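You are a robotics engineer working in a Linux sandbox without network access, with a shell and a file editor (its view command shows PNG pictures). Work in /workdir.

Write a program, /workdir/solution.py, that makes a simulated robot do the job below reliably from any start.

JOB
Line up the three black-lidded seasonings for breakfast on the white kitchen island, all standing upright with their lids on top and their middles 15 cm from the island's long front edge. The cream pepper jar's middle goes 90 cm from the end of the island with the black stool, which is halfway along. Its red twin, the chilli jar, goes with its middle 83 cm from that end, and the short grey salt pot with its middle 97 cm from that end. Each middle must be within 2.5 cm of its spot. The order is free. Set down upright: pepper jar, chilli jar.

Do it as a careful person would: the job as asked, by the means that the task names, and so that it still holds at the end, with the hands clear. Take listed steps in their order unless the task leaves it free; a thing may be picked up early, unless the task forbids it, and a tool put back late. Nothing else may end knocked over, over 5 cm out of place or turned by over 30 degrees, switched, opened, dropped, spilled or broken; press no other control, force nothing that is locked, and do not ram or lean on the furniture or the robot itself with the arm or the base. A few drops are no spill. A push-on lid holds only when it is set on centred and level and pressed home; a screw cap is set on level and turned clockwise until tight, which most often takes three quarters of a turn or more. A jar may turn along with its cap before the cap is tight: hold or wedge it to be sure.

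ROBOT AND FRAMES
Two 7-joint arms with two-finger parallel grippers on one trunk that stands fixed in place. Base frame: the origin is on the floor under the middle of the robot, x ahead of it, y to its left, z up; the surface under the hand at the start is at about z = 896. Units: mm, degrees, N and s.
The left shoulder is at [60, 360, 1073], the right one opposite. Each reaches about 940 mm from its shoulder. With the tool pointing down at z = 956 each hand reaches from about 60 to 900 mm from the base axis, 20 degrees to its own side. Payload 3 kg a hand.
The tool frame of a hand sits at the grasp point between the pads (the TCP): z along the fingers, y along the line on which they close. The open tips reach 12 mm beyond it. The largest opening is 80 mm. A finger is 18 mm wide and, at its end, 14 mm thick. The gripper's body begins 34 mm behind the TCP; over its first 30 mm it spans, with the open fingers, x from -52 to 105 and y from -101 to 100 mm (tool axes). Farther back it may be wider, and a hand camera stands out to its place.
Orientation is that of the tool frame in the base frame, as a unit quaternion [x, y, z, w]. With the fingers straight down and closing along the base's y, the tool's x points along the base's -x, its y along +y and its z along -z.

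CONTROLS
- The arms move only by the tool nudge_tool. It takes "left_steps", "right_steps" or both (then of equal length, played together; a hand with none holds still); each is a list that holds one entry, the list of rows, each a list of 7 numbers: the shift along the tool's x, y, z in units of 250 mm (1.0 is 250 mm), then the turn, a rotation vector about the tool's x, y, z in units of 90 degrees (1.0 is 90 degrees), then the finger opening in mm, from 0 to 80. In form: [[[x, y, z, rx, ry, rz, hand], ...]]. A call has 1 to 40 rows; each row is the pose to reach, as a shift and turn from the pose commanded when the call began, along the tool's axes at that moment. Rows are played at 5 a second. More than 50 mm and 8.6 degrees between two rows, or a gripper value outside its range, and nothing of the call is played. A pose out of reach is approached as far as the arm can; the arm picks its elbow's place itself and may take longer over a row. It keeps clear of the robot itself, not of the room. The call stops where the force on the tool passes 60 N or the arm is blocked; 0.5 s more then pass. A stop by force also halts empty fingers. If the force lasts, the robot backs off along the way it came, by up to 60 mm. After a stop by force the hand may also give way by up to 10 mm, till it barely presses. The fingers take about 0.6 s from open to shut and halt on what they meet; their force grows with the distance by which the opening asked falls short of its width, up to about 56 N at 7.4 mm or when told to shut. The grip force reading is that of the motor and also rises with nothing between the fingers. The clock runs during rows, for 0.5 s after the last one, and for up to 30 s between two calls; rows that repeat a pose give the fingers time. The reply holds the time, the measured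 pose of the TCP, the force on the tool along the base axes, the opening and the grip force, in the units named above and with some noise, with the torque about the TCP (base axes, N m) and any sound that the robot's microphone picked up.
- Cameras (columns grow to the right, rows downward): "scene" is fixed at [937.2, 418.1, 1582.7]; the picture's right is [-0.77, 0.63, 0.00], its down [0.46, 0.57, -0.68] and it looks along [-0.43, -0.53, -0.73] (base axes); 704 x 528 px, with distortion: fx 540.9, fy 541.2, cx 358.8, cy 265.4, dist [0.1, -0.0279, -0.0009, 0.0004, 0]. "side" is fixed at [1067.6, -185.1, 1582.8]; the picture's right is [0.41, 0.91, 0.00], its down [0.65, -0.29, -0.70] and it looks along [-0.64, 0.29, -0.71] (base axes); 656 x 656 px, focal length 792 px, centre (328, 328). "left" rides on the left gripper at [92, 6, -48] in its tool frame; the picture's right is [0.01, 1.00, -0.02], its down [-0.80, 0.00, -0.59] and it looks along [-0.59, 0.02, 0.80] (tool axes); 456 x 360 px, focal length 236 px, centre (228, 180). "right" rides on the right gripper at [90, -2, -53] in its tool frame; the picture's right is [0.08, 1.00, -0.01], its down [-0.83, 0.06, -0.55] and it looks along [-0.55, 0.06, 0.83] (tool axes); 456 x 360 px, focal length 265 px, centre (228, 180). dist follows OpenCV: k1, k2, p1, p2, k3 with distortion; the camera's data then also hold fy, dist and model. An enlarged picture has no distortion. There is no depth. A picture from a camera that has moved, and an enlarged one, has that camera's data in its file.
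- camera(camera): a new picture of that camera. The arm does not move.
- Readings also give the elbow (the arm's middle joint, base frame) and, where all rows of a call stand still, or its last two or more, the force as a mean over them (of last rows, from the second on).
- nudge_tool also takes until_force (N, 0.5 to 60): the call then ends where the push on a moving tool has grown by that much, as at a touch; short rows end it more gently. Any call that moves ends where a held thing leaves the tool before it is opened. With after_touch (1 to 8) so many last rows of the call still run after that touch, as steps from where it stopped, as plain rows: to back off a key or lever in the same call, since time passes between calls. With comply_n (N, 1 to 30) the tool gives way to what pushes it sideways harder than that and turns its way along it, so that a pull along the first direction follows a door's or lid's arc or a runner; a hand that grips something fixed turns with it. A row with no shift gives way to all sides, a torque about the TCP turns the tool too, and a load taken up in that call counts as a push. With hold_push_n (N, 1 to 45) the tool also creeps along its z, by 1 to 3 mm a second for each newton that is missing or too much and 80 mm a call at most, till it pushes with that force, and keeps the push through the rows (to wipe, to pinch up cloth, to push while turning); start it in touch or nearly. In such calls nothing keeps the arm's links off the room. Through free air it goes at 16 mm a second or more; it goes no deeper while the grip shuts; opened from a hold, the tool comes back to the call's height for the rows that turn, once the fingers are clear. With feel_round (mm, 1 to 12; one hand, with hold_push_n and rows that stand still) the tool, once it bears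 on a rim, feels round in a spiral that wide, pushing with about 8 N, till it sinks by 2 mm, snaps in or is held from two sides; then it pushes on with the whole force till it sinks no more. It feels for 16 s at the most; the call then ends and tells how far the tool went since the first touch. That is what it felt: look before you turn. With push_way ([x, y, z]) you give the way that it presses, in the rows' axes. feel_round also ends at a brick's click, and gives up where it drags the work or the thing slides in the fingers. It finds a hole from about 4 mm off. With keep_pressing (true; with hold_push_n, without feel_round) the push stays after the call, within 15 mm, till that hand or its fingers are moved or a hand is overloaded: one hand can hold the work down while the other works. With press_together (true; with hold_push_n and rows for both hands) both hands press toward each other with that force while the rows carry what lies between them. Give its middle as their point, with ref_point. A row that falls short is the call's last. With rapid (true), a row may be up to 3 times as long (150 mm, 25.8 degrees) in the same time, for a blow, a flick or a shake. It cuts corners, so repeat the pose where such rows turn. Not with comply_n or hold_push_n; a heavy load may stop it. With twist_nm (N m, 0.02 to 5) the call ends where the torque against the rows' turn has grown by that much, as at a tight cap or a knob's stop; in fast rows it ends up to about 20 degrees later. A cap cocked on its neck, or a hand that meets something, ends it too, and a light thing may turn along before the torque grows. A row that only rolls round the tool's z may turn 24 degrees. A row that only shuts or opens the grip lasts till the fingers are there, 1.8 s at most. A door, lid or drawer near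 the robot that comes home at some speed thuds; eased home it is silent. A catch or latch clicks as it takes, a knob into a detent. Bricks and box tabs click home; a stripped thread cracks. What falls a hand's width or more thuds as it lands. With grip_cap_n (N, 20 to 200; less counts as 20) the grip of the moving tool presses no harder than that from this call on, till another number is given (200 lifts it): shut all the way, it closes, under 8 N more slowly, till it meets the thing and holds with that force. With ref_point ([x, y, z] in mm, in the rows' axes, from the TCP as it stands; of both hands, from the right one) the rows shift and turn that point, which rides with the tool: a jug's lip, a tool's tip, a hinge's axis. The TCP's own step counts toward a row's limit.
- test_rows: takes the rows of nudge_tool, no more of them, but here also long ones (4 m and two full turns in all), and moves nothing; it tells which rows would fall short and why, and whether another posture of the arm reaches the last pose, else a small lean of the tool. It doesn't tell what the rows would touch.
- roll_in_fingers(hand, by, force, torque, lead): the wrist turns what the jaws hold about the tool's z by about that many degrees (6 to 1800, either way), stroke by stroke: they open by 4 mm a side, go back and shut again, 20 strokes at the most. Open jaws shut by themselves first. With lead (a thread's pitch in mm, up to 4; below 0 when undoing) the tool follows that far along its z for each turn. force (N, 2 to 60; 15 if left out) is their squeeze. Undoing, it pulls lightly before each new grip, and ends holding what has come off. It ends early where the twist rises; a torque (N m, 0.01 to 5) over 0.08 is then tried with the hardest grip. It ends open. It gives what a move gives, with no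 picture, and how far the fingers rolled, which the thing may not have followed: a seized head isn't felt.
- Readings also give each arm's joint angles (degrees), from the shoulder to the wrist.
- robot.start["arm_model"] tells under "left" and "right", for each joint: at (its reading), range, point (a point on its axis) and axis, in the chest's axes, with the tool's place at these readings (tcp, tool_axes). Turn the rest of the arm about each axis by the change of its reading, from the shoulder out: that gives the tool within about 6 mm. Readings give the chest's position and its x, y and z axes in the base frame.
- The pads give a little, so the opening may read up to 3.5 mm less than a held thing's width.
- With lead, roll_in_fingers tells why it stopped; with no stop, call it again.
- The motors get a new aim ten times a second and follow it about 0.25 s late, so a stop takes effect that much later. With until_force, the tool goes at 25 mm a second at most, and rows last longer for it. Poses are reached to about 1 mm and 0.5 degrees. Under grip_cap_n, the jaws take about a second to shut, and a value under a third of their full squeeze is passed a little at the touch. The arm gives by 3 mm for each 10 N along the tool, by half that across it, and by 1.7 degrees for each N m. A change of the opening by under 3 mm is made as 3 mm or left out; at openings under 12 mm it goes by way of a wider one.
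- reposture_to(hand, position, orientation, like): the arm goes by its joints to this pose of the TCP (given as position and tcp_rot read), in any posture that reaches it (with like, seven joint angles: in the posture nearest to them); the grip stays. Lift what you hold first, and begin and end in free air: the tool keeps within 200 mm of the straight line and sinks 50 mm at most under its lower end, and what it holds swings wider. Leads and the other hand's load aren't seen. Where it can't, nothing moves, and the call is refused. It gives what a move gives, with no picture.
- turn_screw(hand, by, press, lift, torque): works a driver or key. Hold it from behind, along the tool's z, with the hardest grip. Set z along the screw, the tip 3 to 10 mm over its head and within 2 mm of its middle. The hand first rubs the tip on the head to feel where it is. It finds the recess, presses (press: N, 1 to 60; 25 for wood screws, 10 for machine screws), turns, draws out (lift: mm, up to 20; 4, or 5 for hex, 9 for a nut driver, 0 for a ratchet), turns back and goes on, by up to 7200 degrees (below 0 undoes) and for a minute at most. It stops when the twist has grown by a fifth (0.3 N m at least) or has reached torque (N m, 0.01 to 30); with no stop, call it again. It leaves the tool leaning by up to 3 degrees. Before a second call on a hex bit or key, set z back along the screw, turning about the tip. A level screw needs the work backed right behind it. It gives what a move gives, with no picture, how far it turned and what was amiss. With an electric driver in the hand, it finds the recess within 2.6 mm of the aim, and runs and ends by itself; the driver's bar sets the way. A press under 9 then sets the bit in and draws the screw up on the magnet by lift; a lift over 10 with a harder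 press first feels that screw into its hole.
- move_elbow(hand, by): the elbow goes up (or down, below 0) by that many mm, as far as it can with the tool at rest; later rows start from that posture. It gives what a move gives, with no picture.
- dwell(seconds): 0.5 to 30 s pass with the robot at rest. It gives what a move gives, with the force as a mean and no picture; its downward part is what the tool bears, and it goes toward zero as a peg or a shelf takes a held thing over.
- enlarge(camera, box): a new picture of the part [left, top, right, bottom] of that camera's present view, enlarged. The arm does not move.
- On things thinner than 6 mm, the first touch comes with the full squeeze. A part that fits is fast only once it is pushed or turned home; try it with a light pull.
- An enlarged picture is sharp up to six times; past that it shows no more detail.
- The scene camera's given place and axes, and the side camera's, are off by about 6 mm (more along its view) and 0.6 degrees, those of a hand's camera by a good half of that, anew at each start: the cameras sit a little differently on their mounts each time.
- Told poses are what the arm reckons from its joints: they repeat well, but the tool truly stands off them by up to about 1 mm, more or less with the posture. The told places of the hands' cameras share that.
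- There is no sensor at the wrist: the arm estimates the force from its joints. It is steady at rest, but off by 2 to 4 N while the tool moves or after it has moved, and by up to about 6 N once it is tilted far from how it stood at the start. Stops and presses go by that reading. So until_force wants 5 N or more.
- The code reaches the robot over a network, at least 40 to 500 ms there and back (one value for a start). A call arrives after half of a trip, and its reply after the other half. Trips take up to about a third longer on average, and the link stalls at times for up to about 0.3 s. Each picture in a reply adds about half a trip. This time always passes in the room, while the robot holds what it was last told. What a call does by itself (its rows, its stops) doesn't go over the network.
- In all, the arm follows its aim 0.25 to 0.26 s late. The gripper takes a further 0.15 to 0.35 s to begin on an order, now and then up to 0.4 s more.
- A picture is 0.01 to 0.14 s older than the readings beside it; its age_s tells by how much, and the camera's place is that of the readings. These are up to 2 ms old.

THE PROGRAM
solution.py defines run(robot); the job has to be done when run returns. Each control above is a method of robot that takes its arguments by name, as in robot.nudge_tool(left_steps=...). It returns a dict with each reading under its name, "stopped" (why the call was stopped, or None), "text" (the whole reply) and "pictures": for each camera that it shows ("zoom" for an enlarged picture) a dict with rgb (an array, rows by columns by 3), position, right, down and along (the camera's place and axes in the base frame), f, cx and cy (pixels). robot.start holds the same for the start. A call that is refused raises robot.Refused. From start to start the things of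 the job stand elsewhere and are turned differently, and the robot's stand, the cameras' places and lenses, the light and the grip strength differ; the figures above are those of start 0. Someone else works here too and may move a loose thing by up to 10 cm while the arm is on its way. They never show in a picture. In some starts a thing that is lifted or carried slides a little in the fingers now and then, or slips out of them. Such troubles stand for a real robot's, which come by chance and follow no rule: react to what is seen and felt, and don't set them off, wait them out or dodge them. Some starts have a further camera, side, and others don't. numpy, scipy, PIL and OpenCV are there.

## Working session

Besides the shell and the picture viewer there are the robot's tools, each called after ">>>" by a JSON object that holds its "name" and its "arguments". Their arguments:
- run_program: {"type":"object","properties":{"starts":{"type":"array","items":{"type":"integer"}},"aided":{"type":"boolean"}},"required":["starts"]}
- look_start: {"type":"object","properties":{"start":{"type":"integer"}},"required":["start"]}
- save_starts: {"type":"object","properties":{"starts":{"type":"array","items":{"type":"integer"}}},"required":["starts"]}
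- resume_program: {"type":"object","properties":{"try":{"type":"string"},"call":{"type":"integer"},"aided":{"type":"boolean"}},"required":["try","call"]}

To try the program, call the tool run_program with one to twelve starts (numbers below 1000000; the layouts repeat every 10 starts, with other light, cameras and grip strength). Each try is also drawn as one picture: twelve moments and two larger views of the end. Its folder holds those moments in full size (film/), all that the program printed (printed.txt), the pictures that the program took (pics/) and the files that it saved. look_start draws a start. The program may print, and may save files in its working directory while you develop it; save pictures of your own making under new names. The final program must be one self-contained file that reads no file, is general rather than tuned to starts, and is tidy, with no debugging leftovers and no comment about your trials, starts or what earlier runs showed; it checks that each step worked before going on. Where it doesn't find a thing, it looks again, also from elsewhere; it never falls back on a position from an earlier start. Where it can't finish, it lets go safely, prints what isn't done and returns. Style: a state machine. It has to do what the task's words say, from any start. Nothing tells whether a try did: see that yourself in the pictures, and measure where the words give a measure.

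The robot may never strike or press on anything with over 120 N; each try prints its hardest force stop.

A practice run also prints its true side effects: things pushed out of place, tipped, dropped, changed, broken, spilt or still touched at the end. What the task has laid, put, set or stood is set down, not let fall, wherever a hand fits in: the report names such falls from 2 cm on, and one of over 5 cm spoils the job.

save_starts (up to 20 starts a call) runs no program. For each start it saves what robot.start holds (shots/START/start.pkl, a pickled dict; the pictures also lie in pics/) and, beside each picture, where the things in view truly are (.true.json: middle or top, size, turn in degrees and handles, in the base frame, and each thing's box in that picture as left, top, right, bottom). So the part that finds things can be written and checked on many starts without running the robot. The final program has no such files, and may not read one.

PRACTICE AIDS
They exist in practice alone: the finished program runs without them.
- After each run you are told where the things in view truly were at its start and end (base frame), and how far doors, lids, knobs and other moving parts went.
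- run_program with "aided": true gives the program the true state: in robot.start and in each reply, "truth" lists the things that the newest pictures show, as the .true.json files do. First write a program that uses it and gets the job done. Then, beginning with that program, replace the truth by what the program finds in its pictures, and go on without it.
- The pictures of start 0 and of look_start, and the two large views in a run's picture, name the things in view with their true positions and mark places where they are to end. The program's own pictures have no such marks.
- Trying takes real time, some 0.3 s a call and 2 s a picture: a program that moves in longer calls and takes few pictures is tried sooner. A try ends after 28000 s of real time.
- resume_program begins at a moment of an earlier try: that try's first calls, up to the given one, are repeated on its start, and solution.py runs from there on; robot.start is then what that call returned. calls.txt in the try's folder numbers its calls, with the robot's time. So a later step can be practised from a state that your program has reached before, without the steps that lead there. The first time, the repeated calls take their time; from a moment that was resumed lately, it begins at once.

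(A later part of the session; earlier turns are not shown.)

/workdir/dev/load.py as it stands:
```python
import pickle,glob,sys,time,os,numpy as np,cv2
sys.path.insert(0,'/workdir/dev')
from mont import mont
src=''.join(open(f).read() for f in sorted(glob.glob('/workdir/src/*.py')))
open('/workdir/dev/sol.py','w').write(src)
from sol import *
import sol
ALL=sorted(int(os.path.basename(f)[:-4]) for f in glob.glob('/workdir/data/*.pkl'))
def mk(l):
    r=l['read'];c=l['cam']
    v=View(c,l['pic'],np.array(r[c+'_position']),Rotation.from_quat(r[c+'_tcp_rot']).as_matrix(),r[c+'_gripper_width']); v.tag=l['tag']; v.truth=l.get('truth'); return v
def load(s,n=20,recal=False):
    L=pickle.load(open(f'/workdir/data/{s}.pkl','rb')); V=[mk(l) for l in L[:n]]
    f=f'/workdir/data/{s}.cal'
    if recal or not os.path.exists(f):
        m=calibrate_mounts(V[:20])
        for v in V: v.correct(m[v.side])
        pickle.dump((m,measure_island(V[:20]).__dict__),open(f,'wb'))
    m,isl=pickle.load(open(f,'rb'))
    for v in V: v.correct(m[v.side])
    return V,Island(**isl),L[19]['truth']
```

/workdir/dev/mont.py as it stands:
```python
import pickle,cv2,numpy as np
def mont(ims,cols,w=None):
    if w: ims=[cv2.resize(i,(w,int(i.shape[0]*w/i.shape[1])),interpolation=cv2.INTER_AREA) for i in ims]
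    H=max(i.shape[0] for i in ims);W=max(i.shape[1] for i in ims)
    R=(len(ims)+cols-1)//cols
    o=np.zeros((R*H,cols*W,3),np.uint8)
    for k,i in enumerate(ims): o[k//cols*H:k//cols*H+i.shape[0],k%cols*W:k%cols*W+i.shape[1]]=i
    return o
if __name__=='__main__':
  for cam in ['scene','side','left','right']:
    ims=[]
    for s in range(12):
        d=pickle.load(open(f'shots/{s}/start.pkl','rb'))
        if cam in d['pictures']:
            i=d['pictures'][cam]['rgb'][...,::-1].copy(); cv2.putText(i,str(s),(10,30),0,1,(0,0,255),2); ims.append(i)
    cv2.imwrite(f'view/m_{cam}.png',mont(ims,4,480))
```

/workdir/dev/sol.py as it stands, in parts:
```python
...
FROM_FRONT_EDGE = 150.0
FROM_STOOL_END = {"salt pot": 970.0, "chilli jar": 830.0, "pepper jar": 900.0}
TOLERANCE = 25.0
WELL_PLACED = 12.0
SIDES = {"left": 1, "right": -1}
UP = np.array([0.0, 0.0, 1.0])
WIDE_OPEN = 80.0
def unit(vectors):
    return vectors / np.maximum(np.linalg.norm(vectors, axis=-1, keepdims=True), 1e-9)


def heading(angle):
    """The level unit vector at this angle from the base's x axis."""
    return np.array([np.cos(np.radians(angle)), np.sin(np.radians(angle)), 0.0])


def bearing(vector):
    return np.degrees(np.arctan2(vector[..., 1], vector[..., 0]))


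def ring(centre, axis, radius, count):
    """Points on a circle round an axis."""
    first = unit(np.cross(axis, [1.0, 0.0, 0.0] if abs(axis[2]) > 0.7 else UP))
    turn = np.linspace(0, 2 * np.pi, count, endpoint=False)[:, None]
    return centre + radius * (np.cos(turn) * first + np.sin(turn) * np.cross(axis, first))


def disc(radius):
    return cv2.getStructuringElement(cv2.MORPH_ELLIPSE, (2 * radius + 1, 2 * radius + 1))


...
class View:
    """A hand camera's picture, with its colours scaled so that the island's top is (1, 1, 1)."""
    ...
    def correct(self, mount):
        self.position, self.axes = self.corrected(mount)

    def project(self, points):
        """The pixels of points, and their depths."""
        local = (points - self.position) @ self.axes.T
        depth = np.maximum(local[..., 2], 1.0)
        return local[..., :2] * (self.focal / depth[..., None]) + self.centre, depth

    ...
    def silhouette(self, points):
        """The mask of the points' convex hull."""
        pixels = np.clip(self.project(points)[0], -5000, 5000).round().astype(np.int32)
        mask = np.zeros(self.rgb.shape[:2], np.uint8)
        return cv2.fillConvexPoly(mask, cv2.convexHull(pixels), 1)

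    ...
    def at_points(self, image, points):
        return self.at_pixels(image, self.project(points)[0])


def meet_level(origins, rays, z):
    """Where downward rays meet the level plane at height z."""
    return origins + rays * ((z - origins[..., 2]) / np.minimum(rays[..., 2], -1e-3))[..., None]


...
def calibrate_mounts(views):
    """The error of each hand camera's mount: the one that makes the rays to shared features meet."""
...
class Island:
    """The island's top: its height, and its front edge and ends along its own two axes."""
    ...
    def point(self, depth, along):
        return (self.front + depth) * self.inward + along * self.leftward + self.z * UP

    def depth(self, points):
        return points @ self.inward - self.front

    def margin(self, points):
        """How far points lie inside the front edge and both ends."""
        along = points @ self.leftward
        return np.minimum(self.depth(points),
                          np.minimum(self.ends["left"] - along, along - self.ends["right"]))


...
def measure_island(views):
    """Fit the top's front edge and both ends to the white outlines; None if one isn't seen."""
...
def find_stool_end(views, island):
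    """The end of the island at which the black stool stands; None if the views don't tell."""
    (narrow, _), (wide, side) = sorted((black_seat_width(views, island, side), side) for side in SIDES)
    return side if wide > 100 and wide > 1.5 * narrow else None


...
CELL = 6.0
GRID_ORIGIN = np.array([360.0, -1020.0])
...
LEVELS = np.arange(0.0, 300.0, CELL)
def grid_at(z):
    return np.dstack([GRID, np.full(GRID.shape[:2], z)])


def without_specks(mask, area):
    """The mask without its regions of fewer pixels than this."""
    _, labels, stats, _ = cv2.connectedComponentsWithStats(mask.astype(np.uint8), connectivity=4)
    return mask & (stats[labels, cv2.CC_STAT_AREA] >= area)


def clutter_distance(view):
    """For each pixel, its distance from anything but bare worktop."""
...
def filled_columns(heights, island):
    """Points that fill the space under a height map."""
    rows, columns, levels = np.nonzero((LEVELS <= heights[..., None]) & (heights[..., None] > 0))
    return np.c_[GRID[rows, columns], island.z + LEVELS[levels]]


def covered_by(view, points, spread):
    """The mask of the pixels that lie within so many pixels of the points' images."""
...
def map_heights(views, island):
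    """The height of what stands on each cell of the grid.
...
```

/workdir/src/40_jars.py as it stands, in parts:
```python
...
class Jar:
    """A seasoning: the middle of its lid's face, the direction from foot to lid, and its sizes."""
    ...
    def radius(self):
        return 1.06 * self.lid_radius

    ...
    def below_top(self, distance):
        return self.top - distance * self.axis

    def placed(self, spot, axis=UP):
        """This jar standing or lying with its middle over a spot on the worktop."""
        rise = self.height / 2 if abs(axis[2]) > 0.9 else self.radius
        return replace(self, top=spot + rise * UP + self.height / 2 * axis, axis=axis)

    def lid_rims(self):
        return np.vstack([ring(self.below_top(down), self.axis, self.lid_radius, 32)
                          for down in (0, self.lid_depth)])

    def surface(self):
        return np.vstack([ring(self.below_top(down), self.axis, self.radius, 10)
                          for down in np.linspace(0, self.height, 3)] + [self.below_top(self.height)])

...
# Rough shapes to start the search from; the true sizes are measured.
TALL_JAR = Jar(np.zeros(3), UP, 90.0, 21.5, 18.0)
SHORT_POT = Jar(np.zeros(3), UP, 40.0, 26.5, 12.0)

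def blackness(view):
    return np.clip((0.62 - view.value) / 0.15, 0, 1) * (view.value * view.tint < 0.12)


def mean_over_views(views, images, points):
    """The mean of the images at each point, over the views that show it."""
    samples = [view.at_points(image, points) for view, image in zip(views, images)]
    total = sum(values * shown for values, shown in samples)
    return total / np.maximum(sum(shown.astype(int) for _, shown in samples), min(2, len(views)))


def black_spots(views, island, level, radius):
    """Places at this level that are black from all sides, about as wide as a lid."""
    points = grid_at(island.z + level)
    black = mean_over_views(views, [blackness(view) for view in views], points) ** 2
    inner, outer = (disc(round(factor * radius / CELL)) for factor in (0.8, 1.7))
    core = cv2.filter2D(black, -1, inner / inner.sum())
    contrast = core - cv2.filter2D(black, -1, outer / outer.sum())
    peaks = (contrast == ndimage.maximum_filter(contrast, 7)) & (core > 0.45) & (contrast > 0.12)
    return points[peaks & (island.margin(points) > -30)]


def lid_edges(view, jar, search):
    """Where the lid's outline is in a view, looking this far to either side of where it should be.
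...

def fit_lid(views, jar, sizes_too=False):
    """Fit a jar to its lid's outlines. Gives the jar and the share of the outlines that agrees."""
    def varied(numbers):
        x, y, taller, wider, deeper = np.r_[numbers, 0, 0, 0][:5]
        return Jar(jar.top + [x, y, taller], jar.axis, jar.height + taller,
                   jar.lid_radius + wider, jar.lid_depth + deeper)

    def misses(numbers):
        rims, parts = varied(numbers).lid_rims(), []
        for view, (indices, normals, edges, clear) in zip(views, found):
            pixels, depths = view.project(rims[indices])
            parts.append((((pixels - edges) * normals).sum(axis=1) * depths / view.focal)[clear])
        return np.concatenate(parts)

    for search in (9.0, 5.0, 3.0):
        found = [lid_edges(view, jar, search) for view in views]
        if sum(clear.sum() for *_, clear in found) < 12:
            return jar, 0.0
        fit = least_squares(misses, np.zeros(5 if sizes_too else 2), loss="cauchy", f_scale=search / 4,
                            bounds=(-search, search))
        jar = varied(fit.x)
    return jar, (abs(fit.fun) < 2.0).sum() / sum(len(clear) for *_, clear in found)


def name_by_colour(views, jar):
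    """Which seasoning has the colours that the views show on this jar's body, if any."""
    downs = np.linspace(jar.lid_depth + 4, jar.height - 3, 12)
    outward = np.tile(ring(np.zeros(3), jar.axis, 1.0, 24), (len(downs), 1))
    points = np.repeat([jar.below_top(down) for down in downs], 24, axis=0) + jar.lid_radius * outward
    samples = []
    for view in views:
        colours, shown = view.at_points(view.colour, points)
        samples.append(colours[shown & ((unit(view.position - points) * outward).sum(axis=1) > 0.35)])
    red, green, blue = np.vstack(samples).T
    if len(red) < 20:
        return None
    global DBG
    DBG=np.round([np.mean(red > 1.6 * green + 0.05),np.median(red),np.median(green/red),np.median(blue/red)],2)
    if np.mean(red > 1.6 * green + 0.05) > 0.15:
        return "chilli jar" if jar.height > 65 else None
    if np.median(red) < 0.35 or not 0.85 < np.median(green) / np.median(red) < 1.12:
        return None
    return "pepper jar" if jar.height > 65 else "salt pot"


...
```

```bash
cd /workdir; python3 - <<'E'
s=open('src/40_jars.py').read()
s=s.replace("return 1.06 * self.lid_radius","return 1.11 * self.lid_radius").replace("90.0, 21.5, 18.0","90.0, 20.5, 17.0").replace("40.0, 26.5, 12.0","40.0, 25.5, 11.0")
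s=s[:s.index('def fit_lid')]+'''def fit_lid(views, jar, sizes_too=False):
    """Fit a jar to its lid's outlines. Gives the jar and the share of the outlines that agrees."""
    def varied(numbers):
        moved = replace(jar, top=jar.top + np.r_[numbers[:2], 0])
        if not jar.upright:
            return replace(moved, axis=heading(bearing(jar.axis) + 2 * numbers[2]))
        if not sizes_too:
            return moved
        taller, wider, deeper = numbers[2:]
        return Jar(moved.top + taller * UP, UP, jar.height + taller,
                   jar.lid_radius + wider, jar.lid_depth + deeper)

    def misses(numbers):
        rims, parts = varied(numbers).lid_rims(), []
        for view, (indices, normals, edges, clear) in zip(views, found):
            pixels, depths = view.project(rims[indices])
            parts.append((((pixels - edges) * normals).sum(axis=1) * depths / view.focal)[clear])
        return np.concatenate(parts)

    unknowns = 3 if not jar.upright else 5 if sizes_too else 2
    for search in (9.0, 5.0, 3.0):
        found = [lid_edges(view, jar, search) for view in views]
        if sum(clear.sum() for *_, clear in found) < 10:
            return jar, 0.0
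        fit = least_squares(misses, np.zeros(unknowns), loss="cauchy", f_scale=search / 4,
                            bounds=(-search, search))
        jar = varied(fit.x)
    return jar, (abs(fit.fun) < 2.0).sum() / sum(len(clear) for *_, clear in found)


def side_colours(views, jar, start, stop):
    """The colours that the views show on the jar's side, between two distances from its top."""
    outward = ring(np.zeros(3), jar.axis, 1.0, 24)
    points = jar.below_top(np.linspace(start, stop, 6)[:, None, None]) + jar.lid_radius * outward
    samples = []
    for view in views:
        colours, shown = view.at_points(view.colour, points)
        samples.append(colours[shown & ((unit(view.position - points) * outward).sum(axis=2) > 0.3)])
    return np.vstack(samples)


def looks_like(name, views, jar):
    """Whether the jar has a black lid, and this seasoning's sizes and colour."""
    shape = ROUGH_SHAPES[name]
    if abs(jar.height - shape.height) > 16 or abs(jar.lid_radius / shape.lid_radius - 1) > 0.18:
        return False
    lid = side_colours(views, jar, 2, jar.lid_depth - 2)
    body = side_colours(views, jar, jar.lid_depth + 4, jar.lid_depth + 14)
    if len(lid) < 10 or len(body) < 10 or np.median(lid.max(axis=1)) > 0.45:
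        return False
    is_red = np.mean(body[:, 0] > 1.5 * body[:, 1] + 0.03) > 0.35
    red, green, blue = np.median(body, axis=0)
    global DBG; DBG=np.round([np.median(lid.max(axis=1)),np.mean(body[:, 0] > 1.5 * body[:, 1] + 0.03),green,green/red,blue/red],2) #DEV
    if name == "chilli jar":
        return is_red
    return not is_red and green > 0.3 and abs(green / red - 1) < 0.15 and 0.55 < blue / red < 1.15


def standing_fits(views, island, shape, sizes_too):
    """Fits of an upright jar of about this shape to each black spot at its lid's height."""
    spots = black_spots(views, island, shape.height - shape.lid_depth / 2, shape.lid_radius)
    return [fit_lid(views, shape.placed(np.r_[spot[:2], island.z]), sizes_too) for spot in spots]


def lying_fits(views, island, shape):
    """Fits of a jar on its side, wherever something solid lies behind a low black spot."""
    clutter = [clutter_distance(view) == 0 for view in views]
    fits = []
    for spot, angle in product(black_spots(views, island, shape.radius, shape.lid_depth), range(0, 360, 30)):
        axis = heading(angle)
        guess = replace(shape, top=spot + axis * shape.lid_depth / 2, axis=axis)
        core = guess.below_top(np.linspace(shape.lid_depth, shape.height - 5, 8)[:, None])
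        if mean_over_views(views, clutter, core).mean() > 0.8:
            fits.append(fit_lid(views, guess))
    return fits


def best_fit(name, views, fits):
    good = [(share, jar) for jar, share in fits if share > 0.6 and looks_like(name, views, jar)]
    return max(good, key=lambda fit: fit[0])[1] if good else None


def find_jars(views, island, known):
    """The seasonings that the views show, standing or lying, by name. Known ones keep their sizes."""
    found = {}
    for name, rough in ROUGH_SHAPES.items():
        shape = known.get(name, rough)
        jar = (best_fit(name, views, standing_fits(views, island, shape, name not in known))
               or best_fit(name, views, lying_fits(views, island, shape)))
        if jar:
            found[name] = jar
    return found


def confirm_jar(view, jar):
    """The jar as one close view shows it; None unless it is very near where it should be."""
    fitted, share = fit_lid([view], jar)
    inside = ring(fitted.below_top(jar.lid_depth / 2), fitted.axis, jar.lid_radius / 2, 12)
    black = mean_over_views([view], [blackness(view)], inside).mean()
    print('   confirm share %.2f black %.2f'%(share,black),np.round(fitted.middle-jar.middle,1)) #DEV
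    near = np.linalg.norm(fitted.middle - jar.middle) < 9
    return fitted if share > 0.5 and black > 0.5 and near else None


'''
s=s.replace('''SHORT_POT = Jar(np.zeros(3), UP, 40.0, 25.5, 11.0)
''','''SHORT_POT = Jar(np.zeros(3), UP, 40.0, 25.5, 11.0)
ROUGH_SHAPES = {"salt pot": SHORT_POT, "chilli jar": TALL_JAR, "pepper jar": TALL_JAR}
''').replace("return points[peaks & (island.margin(points) > -30)]","return points[peaks & (island.margin(points) > -30) & (island.depth(points) < 480)]")
open('src/40_jars.py','w').write(s)
E
cat > src/50_arm.py <<'E'
# ---------------------------------------------------------------------------------- the robot

# A pose is x, y, z of the TCP, then yaw, pitch and roll. With no turn the fingers point down and the
# camera is on the robot's side; pitch leans the fingers away from the camera, and keeps the jaws level.
FINGERS_DOWN = np.diag([-1.0, 1.0, -1.0])
LEFT_SHOULDER = np.array([60.0, 360.0, 1073.0])
WRIST_BEHIND, WRIST_ASIDE = 207.0, 88.0
ARM_STRETCH = (300.0, 706.0)
WRIST_TWIST = (-190.0, 100.0)
LINK_RADIUS = 62.0


def block(xs, ys, zs):
    """Points that fill a box given by its three ranges."""
    ticks = [np.linspace(low, high, int(np.ceil((high - low) / 22)) + 1) for low, high in (xs, ys, zs)]
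    return np.array(list(product(*ticks)))


HAND_BODY = np.vstack([
    block((-21, 21), (-101, 101), (-34, -34)),     # underside of the palm
    block((-28, -28), (-103, 103), (-66, -66)),    # its two long sides
    block((28, 28), (-103, 103), (-66, -66)),
    block((-22, 22), (-103, 103), (-104, -104)),   # its back
    block((-54, -32), (-21, 21), (-78, -34)),      # block on the palm
    block((78, 120), (-21, 21), (-78, -34)),       # camera
    block((34, 78), (0, 0), (-66, -66)),           # camera's stalk
    block((-78, -34), (-78, -34), (-104, -104)),   # housing on the flange
])


def hand_points(opening):
    """Points on the hand, in the tool frame."""
    finger = np.vstack([block((-9, 9), (0, 14), (-8, 12)), block((-10, 10), (26, 26), (-22, -22))])
    finger[:, 1] += opening / 2
    return np.vstack([HAND_BODY, finger, finger * [1, -1, 1]])


def tool_axes(poses):
    return Rotation.from_euler("ZYX", poses[..., 3:] * [1, -1, 1], degrees=True).as_matrix() @ FINGERS_DOWN


def for_side(side, left_pose):
    """A pose of the left hand, mirrored if it is for the right one."""
    sign = SIDES[side]
    return np.array(left_pose, float) * [1, sign, 1, sign, 1, sign]


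def shifted(poses, shift):
    return np.concatenate([poses[..., :3] + shift, poses[..., 3:]], axis=-1)


def backed_off(poses, distance):
    return shifted(poses, -distance * tool_axes(poses)[..., 2])


def shoulder(side):
    return LEFT_SHOULDER * [1, SIDES[side], 1]


def arm_posture(side, poses):
    """For each pose: centres of balls that cover wrist and forearm, the stretch, and the twist."""
    along = tool_axes(poses)[..., 2]
    behind = poses[..., :3] - WRIST_BEHIND * along
    homeward = (shoulder(side) - behind) * [1, 1, 0]
    wrist = behind + WRIST_ASIDE * unit(homeward - (homeward * along).sum(axis=-1, keepdims=True) * along)
    forearm = unit(shoulder(side) + 120 * UP - wrist)
    balls = [behind + 55 * along, behind, *(wrist + length * forearm for length in (0, 90, 180, 270))]
    reach = wrist - shoulder(side)
    return np.stack(balls, axis=-2), np.linalg.norm(reach, axis=-1), SIDES[side] * (poses[..., 3] - bearing(reach))


def steps_between(start, goal, length, angle):
    change = goal - start
    return max(1, int(np.ceil(max(np.linalg.norm(change[:3]) / length, abs(change[3:]).sum() / angle))))


def subdivided(corners, length, angle):
    """The poses along straight moves through these corners, in steps no larger than given."""
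    return np.vstack([np.linspace(start, goal, steps_between(start, goal, length, angle) + 1)[1:]
                      for start, goal in zip(corners, corners[1:])])


class Interrupted(Exception):
    """A move did not get where it should."""


class Hands:
    """Moves the two hands and reads their sensors."""

    ROWS_PER_CALL = 20
    TURN_PER_ROW = 7.5

    def __init__(self, robot):
        self.robot = robot
        self.reading = robot.start
        self.opening = dict.fromkeys(SIDES, WIDE_OPEN)
        self.mounts = dict.fromkeys(SIDES, np.zeros(6))

    def frame(self, side):
        return (np.array(self.reading[f"{side}_position"], float),
                Rotation.from_quat(self.reading[f"{side}_tcp_rot"]).as_matrix())

    def pose(self, side):
        position, axes = self.frame(side)
        yaw, pitch, roll = Rotation.from_matrix(axes @ FINGERS_DOWN).as_euler("ZYX", degrees=True)
        middle_yaw = bearing(position - shoulder(side)) + SIDES[side] * np.mean(WRIST_TWIST)
        return np.r_[position, middle_yaw + (yaw - middle_yaw + 180) % 360 - 180, -pitch, roll]

    def width(self, side):
        return self.reading[f"{side}_gripper_width"]

    def holds(self, side, jar):
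        return self.opening[side] == 0 and 2 * jar.lid_radius - 5 < self.width(side) < 2 * jar.radius + 3 \
            and self.reading[f"{side}_finger_force"] > 10

    def look(self, side):
        picture = self.robot.camera(camera=side)["pictures"][side]
        view = View(side, picture, *self.frame(side), self.width(side))
        view.correct(self.mounts[side])
        return view

    def _steps(self, side, poses):
        position, axes = self.frame(side)
        turns = Rotation.from_matrix(axes.T @ tool_axes(poses)).as_rotvec(degrees=True)
        rows = np.c_[(poses[:, :3] - position) @ axes / 250, turns / 90, np.full(len(poses), self.opening[side])]
        return {f"{side}_steps": [rows.tolist()]}

    def _play(self, paths, **options):
        """Play one row for each pose of the hands' equally long paths. Gives why it stopped, if it did."""
        for first in range(0, max(map(len, paths.values())), self.ROWS_PER_CALL):
            for side, poses in paths.items():
                options.update(self._steps(side, poses[first:first + self.ROWS_PER_CALL]))
            self.reading = self.robot.nudge_tool(**options)
            if self.reading["stopped"]:
                return self.reading["stopped"]
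        return None

    def _play_to_the_end(self, paths):
        stopped = self._play(paths)
        short = any(np.linalg.norm(self.frame(side)[0] - poses[-1, :3]) > 12 for side, poses in paths.items())
        if stopped or short:
            raise Interrupted(stopped or "a hand fell short")

    def can_follow(self, side, corners):
        reply = self.robot.test_rows(**self._steps(side, np.array(corners)))
        return "would fall short" not in reply["text"]

    def follow(self, side, corners, row_length=35.0):
        """Move one hand through these poses, pausing at each so that no corner is cut."""
        corners = [self.pose(side), *np.repeat(corners, 2, axis=0)]
        self._play_to_the_end({side: subdivided(corners, row_length, self.TURN_PER_ROW)})

    def move_both(self, left_pose):
        """Move the left hand to a pose, and the right one to its mirror image."""
        ends = {side: (self.pose(side), for_side(side, left_pose)) for side in SIDES}
        count = max(steps_between(*pair, 40.0, self.TURN_PER_ROW) for pair in ends.values())
        self._play_to_the_end({side: np.vstack([np.linspace(start, goal, count + 1)[1:], goal])
                               for side, (start, goal) in ends.items()})

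    def feel_towards(self, side, goal, force, row_length):
        """Move slowly towards a pose. Gives whether a touch ended the move."""
        path = subdivided([self.pose(side), goal], row_length, self.TURN_PER_ROW)
        return bool(self._play({side: path}, until_force=force))

    def set_opening(self, side, opening):
        self.opening[side] = opening
        self._play({side: np.tile(self.pose(side), (3, 1))})


E
cat > src/60_plan.py <<'E'
# ------------------------------------------------------------------------------------ planning

GRIP_BELOW_TOP = 13.0
HOVER = 110.0
CARRY_HEIGHTS = (25.0, 45.0, 125.0, 240.0)
PITCHES = (0, 10, 20, 30, 40, 50, -10, -20, -30, -40, -50, -70)
TIGHT, ROOMY = 5.0, 28.0
FLAT = 12.0


def grip_point(jar):
    return jar.below_top(GRIP_BELOW_TOP)


def opening_for(jar):
    return min(WIDE_OPEN, 2 * jar.radius + 24)


def in_tool_frame(jar, pose):
    axes = tool_axes(pose)
    return replace(jar, top=(jar.top - pose[:3]) @ axes, axis=jar.axis @ axes)


def in_base_frame(jar, pose):
    axes = tool_axes(pose)
    return replace(jar, top=pose[:3] + axes @ jar.top, axis=axes @ jar.axis)


def all_but(name, jars):
    return tuple(jar for other, jar in jars.items() if other != name)


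class Scene:
    """The island with all that stands on it, except for the seasonings."""

    def __init__(self, island, heights, jars):
        self.island = island
        for jar in jars:
            heights = heights * (jar.distance(grid_at(jar.middle[2])) > 16)
        heights = heights * without_specks(heights > FLAT, 4)
        self.things = filled_columns(heights, island)
        levels = np.arange(0, LEVELS[-1] + 80, CELL)
        empty = (levels > heights[..., None]) | (heights[..., None] == 0)
        self.field = ndimage.distance_transform_edt(empty, sampling=CELL).astype(np.float32)
        self.heights = heights #DEV

    def distance(self, points, jars):
        """How far points are from the mapped things and from these jars."""
        cells = np.rint((points - np.r_[GRID_ORIGIN, self.island.z]) / CELL).astype(np.int32)
        flat = np.ravel_multi_index(np.moveaxis(cells, -1, 0), self.field.shape, mode="clip")
        return np.min([self.field.ravel()[flat], *(jar.distance(points) for jar in jars)], axis=0)

    def room(self, side, poses, body, jars):
        """For each pose, the free space round the arm and the tool's points; below 0 if it can't be."""
        points = poses[:, None, :3] + body @ tool_axes(poses).transpose(0, 2, 1)
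        balls, stretch, twist = arm_posture(side, poses)
        possible = ((ARM_STRETCH[0] < stretch) & (stretch < ARM_STRETCH[1])
                    & (WRIST_TWIST[0] < twist) & (twist < WRIST_TWIST[1]) & (SIDES[side] * poses[:, 1] > -280))
        room = np.inf
        for part, radius in ((points, 0), (balls, LINK_RADIUS)):
            room = np.minimum(room, self.distance(part, jars).min(axis=1) - radius)
            too_low = (part[..., 2] < self.island.z + radius + 6) & (self.island.depth(part) > -radius - 12)
            possible &= ~too_low.any(axis=1)
        return np.where(possible, room, -1.0)

    def route(self, side, start, goal, body, jars, carrying):
        """Corners of a way from one pose to another, and its least room. The straight way is bent by
        a random search till it is roomy. A carried jar stays at its height, and over the worktop."""
        wanted = ROOMY if carrying else 2 * ROOMY

        def least_room(way):
            return self.room(side, subdivided(way, 6.0, 3.0), body, jars).min()

        def costs(ways):
            poses = np.linspace(ways[:, :-1], ways[:, 1:], 12, axis=2)
            room = self.room(side, poses.reshape(-1, 6), body, jars).reshape(poses.shape[:3])
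            toll = 1 + 40 * np.maximum(1 - room / wanted, 0) ** 2 + 300 * (room < TIGHT)
            if carrying:
                toll += 40 * np.maximum(1 - self.island.margin(poses[..., :3]) / 70, 0) ** 2
            lengths = np.linalg.norm(np.diff(ways, axis=1), axis=2)
            return ((lengths + lengths ** 2 / 300) * toll.mean(axis=2)).sum(axis=1)

        if least_room([start, goal]) >= min(wanted, *self.room(side, np.array([start, goal]), body, jars)) - 2:
            return [start, goal], least_room([start, goal])
        chance = np.random.default_rng(0)
        spread = np.array([90, 70, 0 if carrying else 70, 40, 0 if carrying else 10, 0])
        best = np.linspace(start, goal, 5)[None]
        for scale in np.geomspace(1.0, 0.1, 9):
            ways = best[chance.integers(len(best), size=90)]
            ways[:, 1:-1] += scale * spread * (chance.normal(size=(90, 3, 6)) + chance.normal(size=(90, 1, 6))) / 1.4
            ways = np.concatenate([best, ways])
            best = ways[np.argsort(costs(ways))[:5]]
        return list(best[0]), least_room(best[0])

    def shows_change(self, view, jars, hidden):
        """Whether a view shows something dark or coloured on the worktop's front that wasn't there."""
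        known = covered_by(view, self.things, 12) | ~view.visible
        for points in (*hidden, *(jar.surface() for jar in jars)):
            known |= cv2.dilate(view.silhouette(points), disc(10)) > 0
        rows, columns = np.nonzero(without_specks(((view.value < 0.38) | (view.tint > 0.35)) & ~known, 40))
        rays = view.rays(np.c_[columns, rows])
        points = meet_level(view.position, rays, self.island.z)
        on_front = (self.island.margin(points) > 20) & (self.island.depth(points) < 380) & (rays[:, 2] < -0.4)
        area = ((view.project(points[on_front])[1] / view.focal) ** 2).sum()
        if area>50: print('   change area',round(area)) #DEV
        return area > 600


@dataclass
class Transfer:
    """One pick and place: the jar as it is to end, the hand, and its poses at both ends."""
    name: str
    target: Jar
    side: str
    pick: np.ndarray
    place: np.ndarray
    merit: float
    way: list = None


class Planner:
    """Chooses the next transfer. `awkward` holds grips (name, side, pose) that are not to be repeated."""

    def __init__(self, scene, spots, awkward):
        self.scene, self.spots, self.awkward = scene, spots, awkward
        self.known_grips, self.goals = {}, {}

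    def misplaced(self, jars, tolerance=WELL_PLACED):
        return [name for name, jar in jars.items()
                if not jar.upright or np.linalg.norm((jar.middle - self.spots[name])[:2]) > tolerance]

    def goal(self, name, jar):
        return self.goals.setdefault(name, jar.placed(self.spots[name]))

    def grips(self, jar, others):
        """Poses that hold a jar, with their room and effort, by hand and by pitch against the jar."""
        if (jar, others) in self.known_grips:
            return self.known_grips[jar, others]
        if jar.upright:
            turns = [(yaw, 0) for yaw in self.scene.island.turn + np.arange(-225, 226, 15)]
        else:
            turns = [(bearing(jar.axis) + 180 * half, 90 if half % 2 else -90) for half in range(-2, 3)]
        choices = list(product(turns, PITCHES))
        poses = np.array([[*grip_point(jar), yaw, pitch, 0] for (yaw, _), pitch in choices])
        body, grips = hand_points(opening_for(jar)), {}
        for side in SIDES:
            room = self.scene.room(side, poses, body, others)
            usable = np.flatnonzero(room >= TIGHT)
            for distance in np.linspace(0, HOVER, 5)[1:] if len(usable) else ():
                farther = self.scene.room(side, backed_off(poses[usable], distance), body, others)
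                room[usable] = np.minimum(room[usable], farther)
            _, stretch, twist = arm_posture(side, poses)
            effort = (0.08 * abs(poses[:, 4] - 4) + 0.015 * abs(twist) + 0.04 * np.maximum(stretch - 660, 0)
                      - 0.1 * np.minimum(room, 2 * ROOMY))
            for index in np.flatnonzero(room >= TIGHT):
                (_, jar_pitch), pitch = choices[index]
                grips.setdefault((side, pitch - jar_pitch), []).append((poses[index], room[index], effort[index]))
        self.known_grips[jar, others] = grips
        return grips

    def is_awkward(self, name, side, pose):
        return any((name, side) == (other, hand) and np.linalg.norm(pose - tried) < 25
                   for other, hand, tried in self.awkward)

    def transfers(self, name, target, jars):
        """The best transfer of a jar to a target for each hand and pitch, best first."""
        others = all_but(name, jars)
        picks, places = self.grips(jars[name], others), self.grips(target, others)
        transfers = []
        for side, pitch in sorted(picks.keys() & places.keys()):
            options = []
            for pick, pick_room, pick_effort in picks[side, pitch]:
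                pick_effort += 25 * self.is_awkward(name, side, pick)
                for place, room, effort in places[side, pitch]:
                    merit = min(pick_room, room, ROOMY) - pick_effort - effort - 0.01 * abs(pick[3] - place[3])
                    options.append(Transfer(name, target, side, pick, place, merit))
            transfers.append(max(options, key=lambda option: option.merit))
        return sorted(transfers, key=lambda transfer: -transfer.merit)

    def trouble_ahead(self, jars):
        """How hard it is to take the misplaced jars straight to their spots, in the best order."""
        def trouble(order):
            standing, total = dict(jars), 0.0
            for name in order:
                goal = self.goal(name, jars[name])
                transfers = self.transfers(name, goal, standing)
                if transfers:
                    standing[name] = goal
                total += self.trouble_of(transfers[0]) if transfers else 500
            return total
        return min(map(trouble, permutations(self.misplaced(jars))))

    @staticmethod
    def trouble_of(transfer):
        return 30 + max(ROOMY + 12 - transfer.merit, 0) ** 2 / 20

    def parking_places(self, name, jars):
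        """Ways to put a jar down for a while, at free places away from the three spots."""
        island, jar = self.scene.island, jars[name]
        middle = self.spots["pepper jar"] @ island.leftward
        places = [island.point(depth, middle + along) for depth in (60, 140, 220) for along in range(-480, 481, 60)]
        others = all_but(name, jars) + tuple(self.goal(other, jars[other]) for other in jars if other != name)
        room = self.scene.distance(np.array(places), others)
        merit = np.minimum(room, 130) - 0.1 * np.linalg.norm(np.array(places) - jar.middle, axis=1)
        places = [places[index] for index in np.argsort(-merit)[:6] if room[index] > 70]
        targets = [jar.placed(place) for place in places]
        if not jar.upright:
            targets += [jar.placed(place, -island.inward) for place in places if island.depth(place) > 100]
        return targets

    def ranked_moves(self, jars):
        """Lists of transfers for each move that brings the job nearer its end, best move first."""
        def rated(moves):
            for name, target in moves:
                transfers = self.transfers(name, target, jars)
                ahead = self.trouble_ahead({**jars, name: target}) if transfers else np.inf
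                if ahead < now - 10:
                    yield self.trouble_of(transfers[0]) + ahead, transfers

        misplaced, now = self.misplaced(jars), self.trouble_ahead(jars)
        moves = [(name, self.goal(name, jars[name])) for name in misplaced]
        if now > 45 * len(misplaced) + 30:
            moves += [(name, target) for name in jars for target in self.parking_places(name, jars)]
        return [transfers for _, transfers in sorted(rated(moves), key=lambda move: move[0])]

    def proposals(self, jars):
        """Transfers with a clear way for the carried jar, those that keep it low first."""
        moves = self.ranked_moves(jars)[:3]
        for lift, transfers in product(CARRY_HEIGHTS, moves):
            for transfer in transfers[:3]:
                if transfer.merit < transfers[0].merit - 8:
                    break
                way = self.carrying_way(transfer, jars, lift)
                if way:
                    yield replace(transfer, way=way)

    def carrying_way(self, transfer, jars, lift):
        """Corners of a way from above the pick to just above the place, carrying at this height."""
        jar, others = jars[transfer.name], all_but(transfer.name, jars)
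        body = np.vstack([hand_points(2 * jar.lid_radius), in_tool_frame(jar, transfer.pick).surface()])
        level = max(transfer.pick[2], transfer.place[2]) + CARRY_HEIGHTS[0]
        low = [shifted(pose, (level - pose[2]) * UP) for pose in (transfer.pick, transfer.place)]
        high = [shifted(pose, (lift - CARRY_HEIGHTS[0]) * UP) for pose in low]
        corners, _ = self.scene.route(transfer.side, *high, body, others, carrying=True)
        way = [low[0], *corners, shifted(transfer.place, CARRY_HEIGHTS[0] * UP)]
        room = self.scene.room(transfer.side, subdivided(way, 6.0, 3.0), body, others)
        print('   way',transfer.name,transfer.side,lift,len(corners),np.round([room[0],room.min(),room[-1]])) #DEV
        return way if room.min() >= max(TIGHT, min(ROOMY / 2, room[0] - 3, room[-1] - 3)) else None


E
cat > src/70_job.py <<'E'
# --------------------------------------------------------------------------- the state machine

# Poses of the left hand, high above all that stands on the island; the right hand mirrors them.
HIGH = 1300.0
SURVEY_POSES = [(x, y, HIGH, *turn) for x, y, *turn in (
    (540, 200, 0, -10, 0), (540, 480, 0, -10, 0), (540, 720, 25, 0, 0), (650, 680, 90, 0, -15),
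    (780, 440, 90, 0, -28), (720, 280, 90, -10, -15), (690, 180, 45, 0, -14), (700, 600, -90, -10, 15),
    (720, 380, -90, 0, 15), (780, 260, -120, -14, 24), (770, 520, -160, -25, 4), (770, 180, -180, -25, 0))]
LOOK_POSES = [(x, y, HIGH, *turn) for x, y, *turn in (
    (540, 480, 0, -10, 0), (710, 430, -70, 0, 15), (690, 180, 20, 6, -8), (540, 200, 0, -10, 0))]
REST_POSE = (450, 520, HIGH, -50, 0, 0)
SURVEY_SHIFTS = ((0, 0, 0), (-45, 50, -10), (-90, 20, 25))

MAX_SURVEYS, MAX_TRANSFERS, MAX_ALARMS, MAX_MISHAPS = 8, 18, 4, 16


class State(Enum):
    SURVEY = auto()
    LOOK = auto()
    CHOOSE = auto()
    APPROACH = auto()
    GRASP = auto()
    CARRY = auto()
    TURN_BACK = auto()
    SET_DOWN = auto()
    RELEASE = auto()
    RECOVER = auto()
    GIVE_UP = auto()
    DONE = auto()


class Job:
    """Each state is the method of its name, which returns the next state."""

    def __init__(self, robot):
        self.hands = Hands(robot)
        self.failures = (Interrupted, robot.Refused)
        self.island = self.spots = self.scene = None
        self.jars = {}          # as last seen
        self.unseen = set(FROM_STOOL_END)
        self.seen_in = None     # the state whose pictures show all as it stands now
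        self.transfer = None
        self.held = None        # the jar in the hand, in the tool frame
        self.trail = []         # poses through which it has been carried
        self.awkward = []
        self.surveys = self.transfers = self.alarms = self.mishaps = 0

    def run(self):
        state = State.SURVEY
        while state is not State.DONE:
            print('STATE',state.name,self.hands.reading['t']) #DEV
            try:
                state = getattr(self, state.name.lower())()
            except self.failures as failure:
                print(f"{state.name} was interrupted: {failure}")
                self.mishaps += 1
                if state is State.GIVE_UP:
                    break
                state = State.RECOVER if self.mishaps < MAX_MISHAPS else State.GIVE_UP
        self.report()

    # The states.

    def survey(self):
        """Look over the whole island: its edges, the stool, the seasonings and all else on it."""
        if self.surveys == MAX_SURVEYS:
            return State.GIVE_UP
        shift = SURVEY_SHIFTS[self.surveys % len(SURVEY_SHIFTS)]
        self.surveys += 1
        views = self.views_from(shifted(np.array(SURVEY_POSES), shift))
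        if not (self.spots or self.measure_spots(views)) or not self.update_jars(views):
            return State.SURVEY
        self.scene = Scene(self.island, map_heights(views, self.island), self.jars.values())
        self.seen_in = State.SURVEY
        return State.CHOOSE

    def look(self):
        """Find the seasonings anew from above, and check that nothing else has changed."""
        views = self.views_from(LOOK_POSES)
        if not self.update_jars(views) or self.alarmed_by(views):
            return State.SURVEY
        self.seen_in = State.LOOK
        return State.CHOOSE

    def choose(self):
        """End if all three are seen in place; otherwise plan the next transfer."""
        planner = Planner(self.scene, self.spots, self.awkward)
        if not planner.misplaced(self.jars):
            return State.DONE if self.seen_in else State.LOOK
        if self.transfers == MAX_TRANSFERS:
            return State.GIVE_UP
        self.transfer = next(planner.proposals(self.jars), None)
        if self.transfer is None:
            print("No clear way to move a seasoning: looking again.")
            return State.SURVEY
        t=self.transfer; print('   plan',t.name,t.side,np.round(t.pick),np.round(t.place),round(t.merit,1)) #DEV
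        self.transfers += 1
        self.seen_in = None
        return State.APPROACH

    def approach(self):
        """Take the other hand out of the way, and this one above the jar."""
        side, pick = self.transfer.side, self.transfer.pick
        self.travel(self.other_side(), for_side(self.other_side(), REST_POSE))
        self.travel(side, backed_off(pick, HOVER))
        self.hands.set_opening(side, opening_for(self.transfer.target))
        if not self.hands.can_follow(side, [pick, *self.transfer.way, self.transfer.place]):
            self.avoid_this_grip()
            return State.CHOOSE
        return State.GRASP

    def grasp(self):
        """Go down round the lid in stages, finding it anew after each, and shut the fingers."""
        name, side = self.transfer.name, self.transfer.side
        for distance in (45.0, 0.0, None):
            view = self.hands.look(side)
            jar = confirm_jar(view, self.jars[name])
            if jar is None or self.alarmed_by([view]):
                print(f"The {name} or something near it is not as last seen.")
                self.avoid_this_grip()
                return State.RECOVER
            if distance is not None:
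                self.jars[name] = jar
                self.transfer.pick = np.r_[grip_point(jar), self.transfer.pick[3:]]
                if self.hands.feel_towards(side, backed_off(self.transfer.pick, distance), 10, 5.0):
                    self.avoid_this_grip()
                    raise Interrupted(f"the hand touched something on its way to the {name}")
        self.hands.set_opening(side, 0)
        if not self.hands.holds(side, self.jars[name]):
            self.avoid_this_grip()
            raise Interrupted(f"the fingers did not shut on the {name}")
        self.transfer.pick = self.hands.pose(side)
        self.held, self.trail = in_tool_frame(self.jars[name], self.transfer.pick), []
        return State.CARRY

    def carry(self):
        """Lift the jar and carry it in short legs, checking the grip and the way after each."""
        side = self.transfer.side
        for pose in subdivided([self.hands.pose(side), *self.transfer.way], 200.0, 100.0):
            if np.linalg.norm(pose - self.hands.pose(side)) < 4:
                continue
            self.hands.follow(side, [pose], row_length=18.0 if self.trail else 8.0)
            self.trail.append(pose)
            if not self.hands.holds(side, self.held):
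                raise Interrupted(f"the {self.transfer.name} left the fingers")
            self.jars[self.transfer.name] = in_base_frame(self.held, self.hands.pose(side))
            if self.alarmed_by([self.hands.look(each) for each in SIDES]):
                return State.TURN_BACK
        return State.SET_DOWN

    def turn_back(self):
        """Go back along the way to the nearest place where the held jar can be set down."""
        transfer, others = self.transfer, all_but(self.transfer.name, self.jars)
        body = hand_points(opening_for(self.held))
        while self.trail:
            pose = self.trail.pop()
            self.hands.follow(transfer.side, [pose], row_length=12.0)
            below = np.r_[pose[:2], transfer.pick[2], pose[3:]]
            retreat = np.linspace(below, backed_off(below, HOVER), 5)
            if (np.linalg.norm(below[:2] - transfer.place[:2]) > 60 and abs(pose[4] - transfer.pick[4]) < 3
                    and self.scene.room(transfer.side, retreat, body, others).min() > ROOMY / 2
                    and self.scene.distance(in_base_frame(self.held, below).surface(), others).min() > ROOMY / 2):
                transfer.place = below
                return State.SET_DOWN
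        transfer.place = transfer.pick
        return State.SET_DOWN

    def set_down(self):
        """Lower the jar till it is felt to stand, at the height where the worktop should be."""
        side, place = self.transfer.side, self.transfer.place
        previous = np.inf
        for _ in range(5):
            touched = self.hands.feel_towards(side, shifted(place, -10 * UP), 6, 2.0)
            if not self.hands.holds(side, self.held):
                raise Interrupted(f"the {self.transfer.name} left the fingers")
            above = self.hands.pose(side)[2] - place[2]
            print('   touch',touched,round(above,1)) #DEV
            if not touched:
                raise Interrupted(f"the {self.transfer.name} did not meet the worktop")
            if above < 3 or previous - above < 1.5:
                return State.RELEASE
            previous = above
        raise Interrupted(f"the {self.transfer.name} did not come to rest")

    def release(self):
        """Open, draw the hand back, and see that the jar stays where it was put."""
        name, side = self.transfer.name, self.transfer.side
        pose = self.hands.pose(side)
        put = in_base_frame(self.held, pose)
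        axis = UP if put.upright else heading(bearing(put.axis))
        self.jars[name] = put.placed(np.r_[put.middle[:2], self.island.z], axis)
        self.open_hand(side, opening_for(put))
        self.hands.follow(side, [backed_off(pose, HOVER)], row_length=14.0)
        jar = confirm_jar(self.hands.look(side), self.jars[name])
        if jar is None:
            return State.LOOK
        self.jars[name] = jar
        return State.CHOOSE

    def recover(self):
        """After a mishap: set down what is still held, or free the hand, and look again."""
        self.seen_in = None
        if self.transfer:
            side = self.transfer.side
            if self.held and self.hands.holds(side, self.held):
                return State.TURN_BACK
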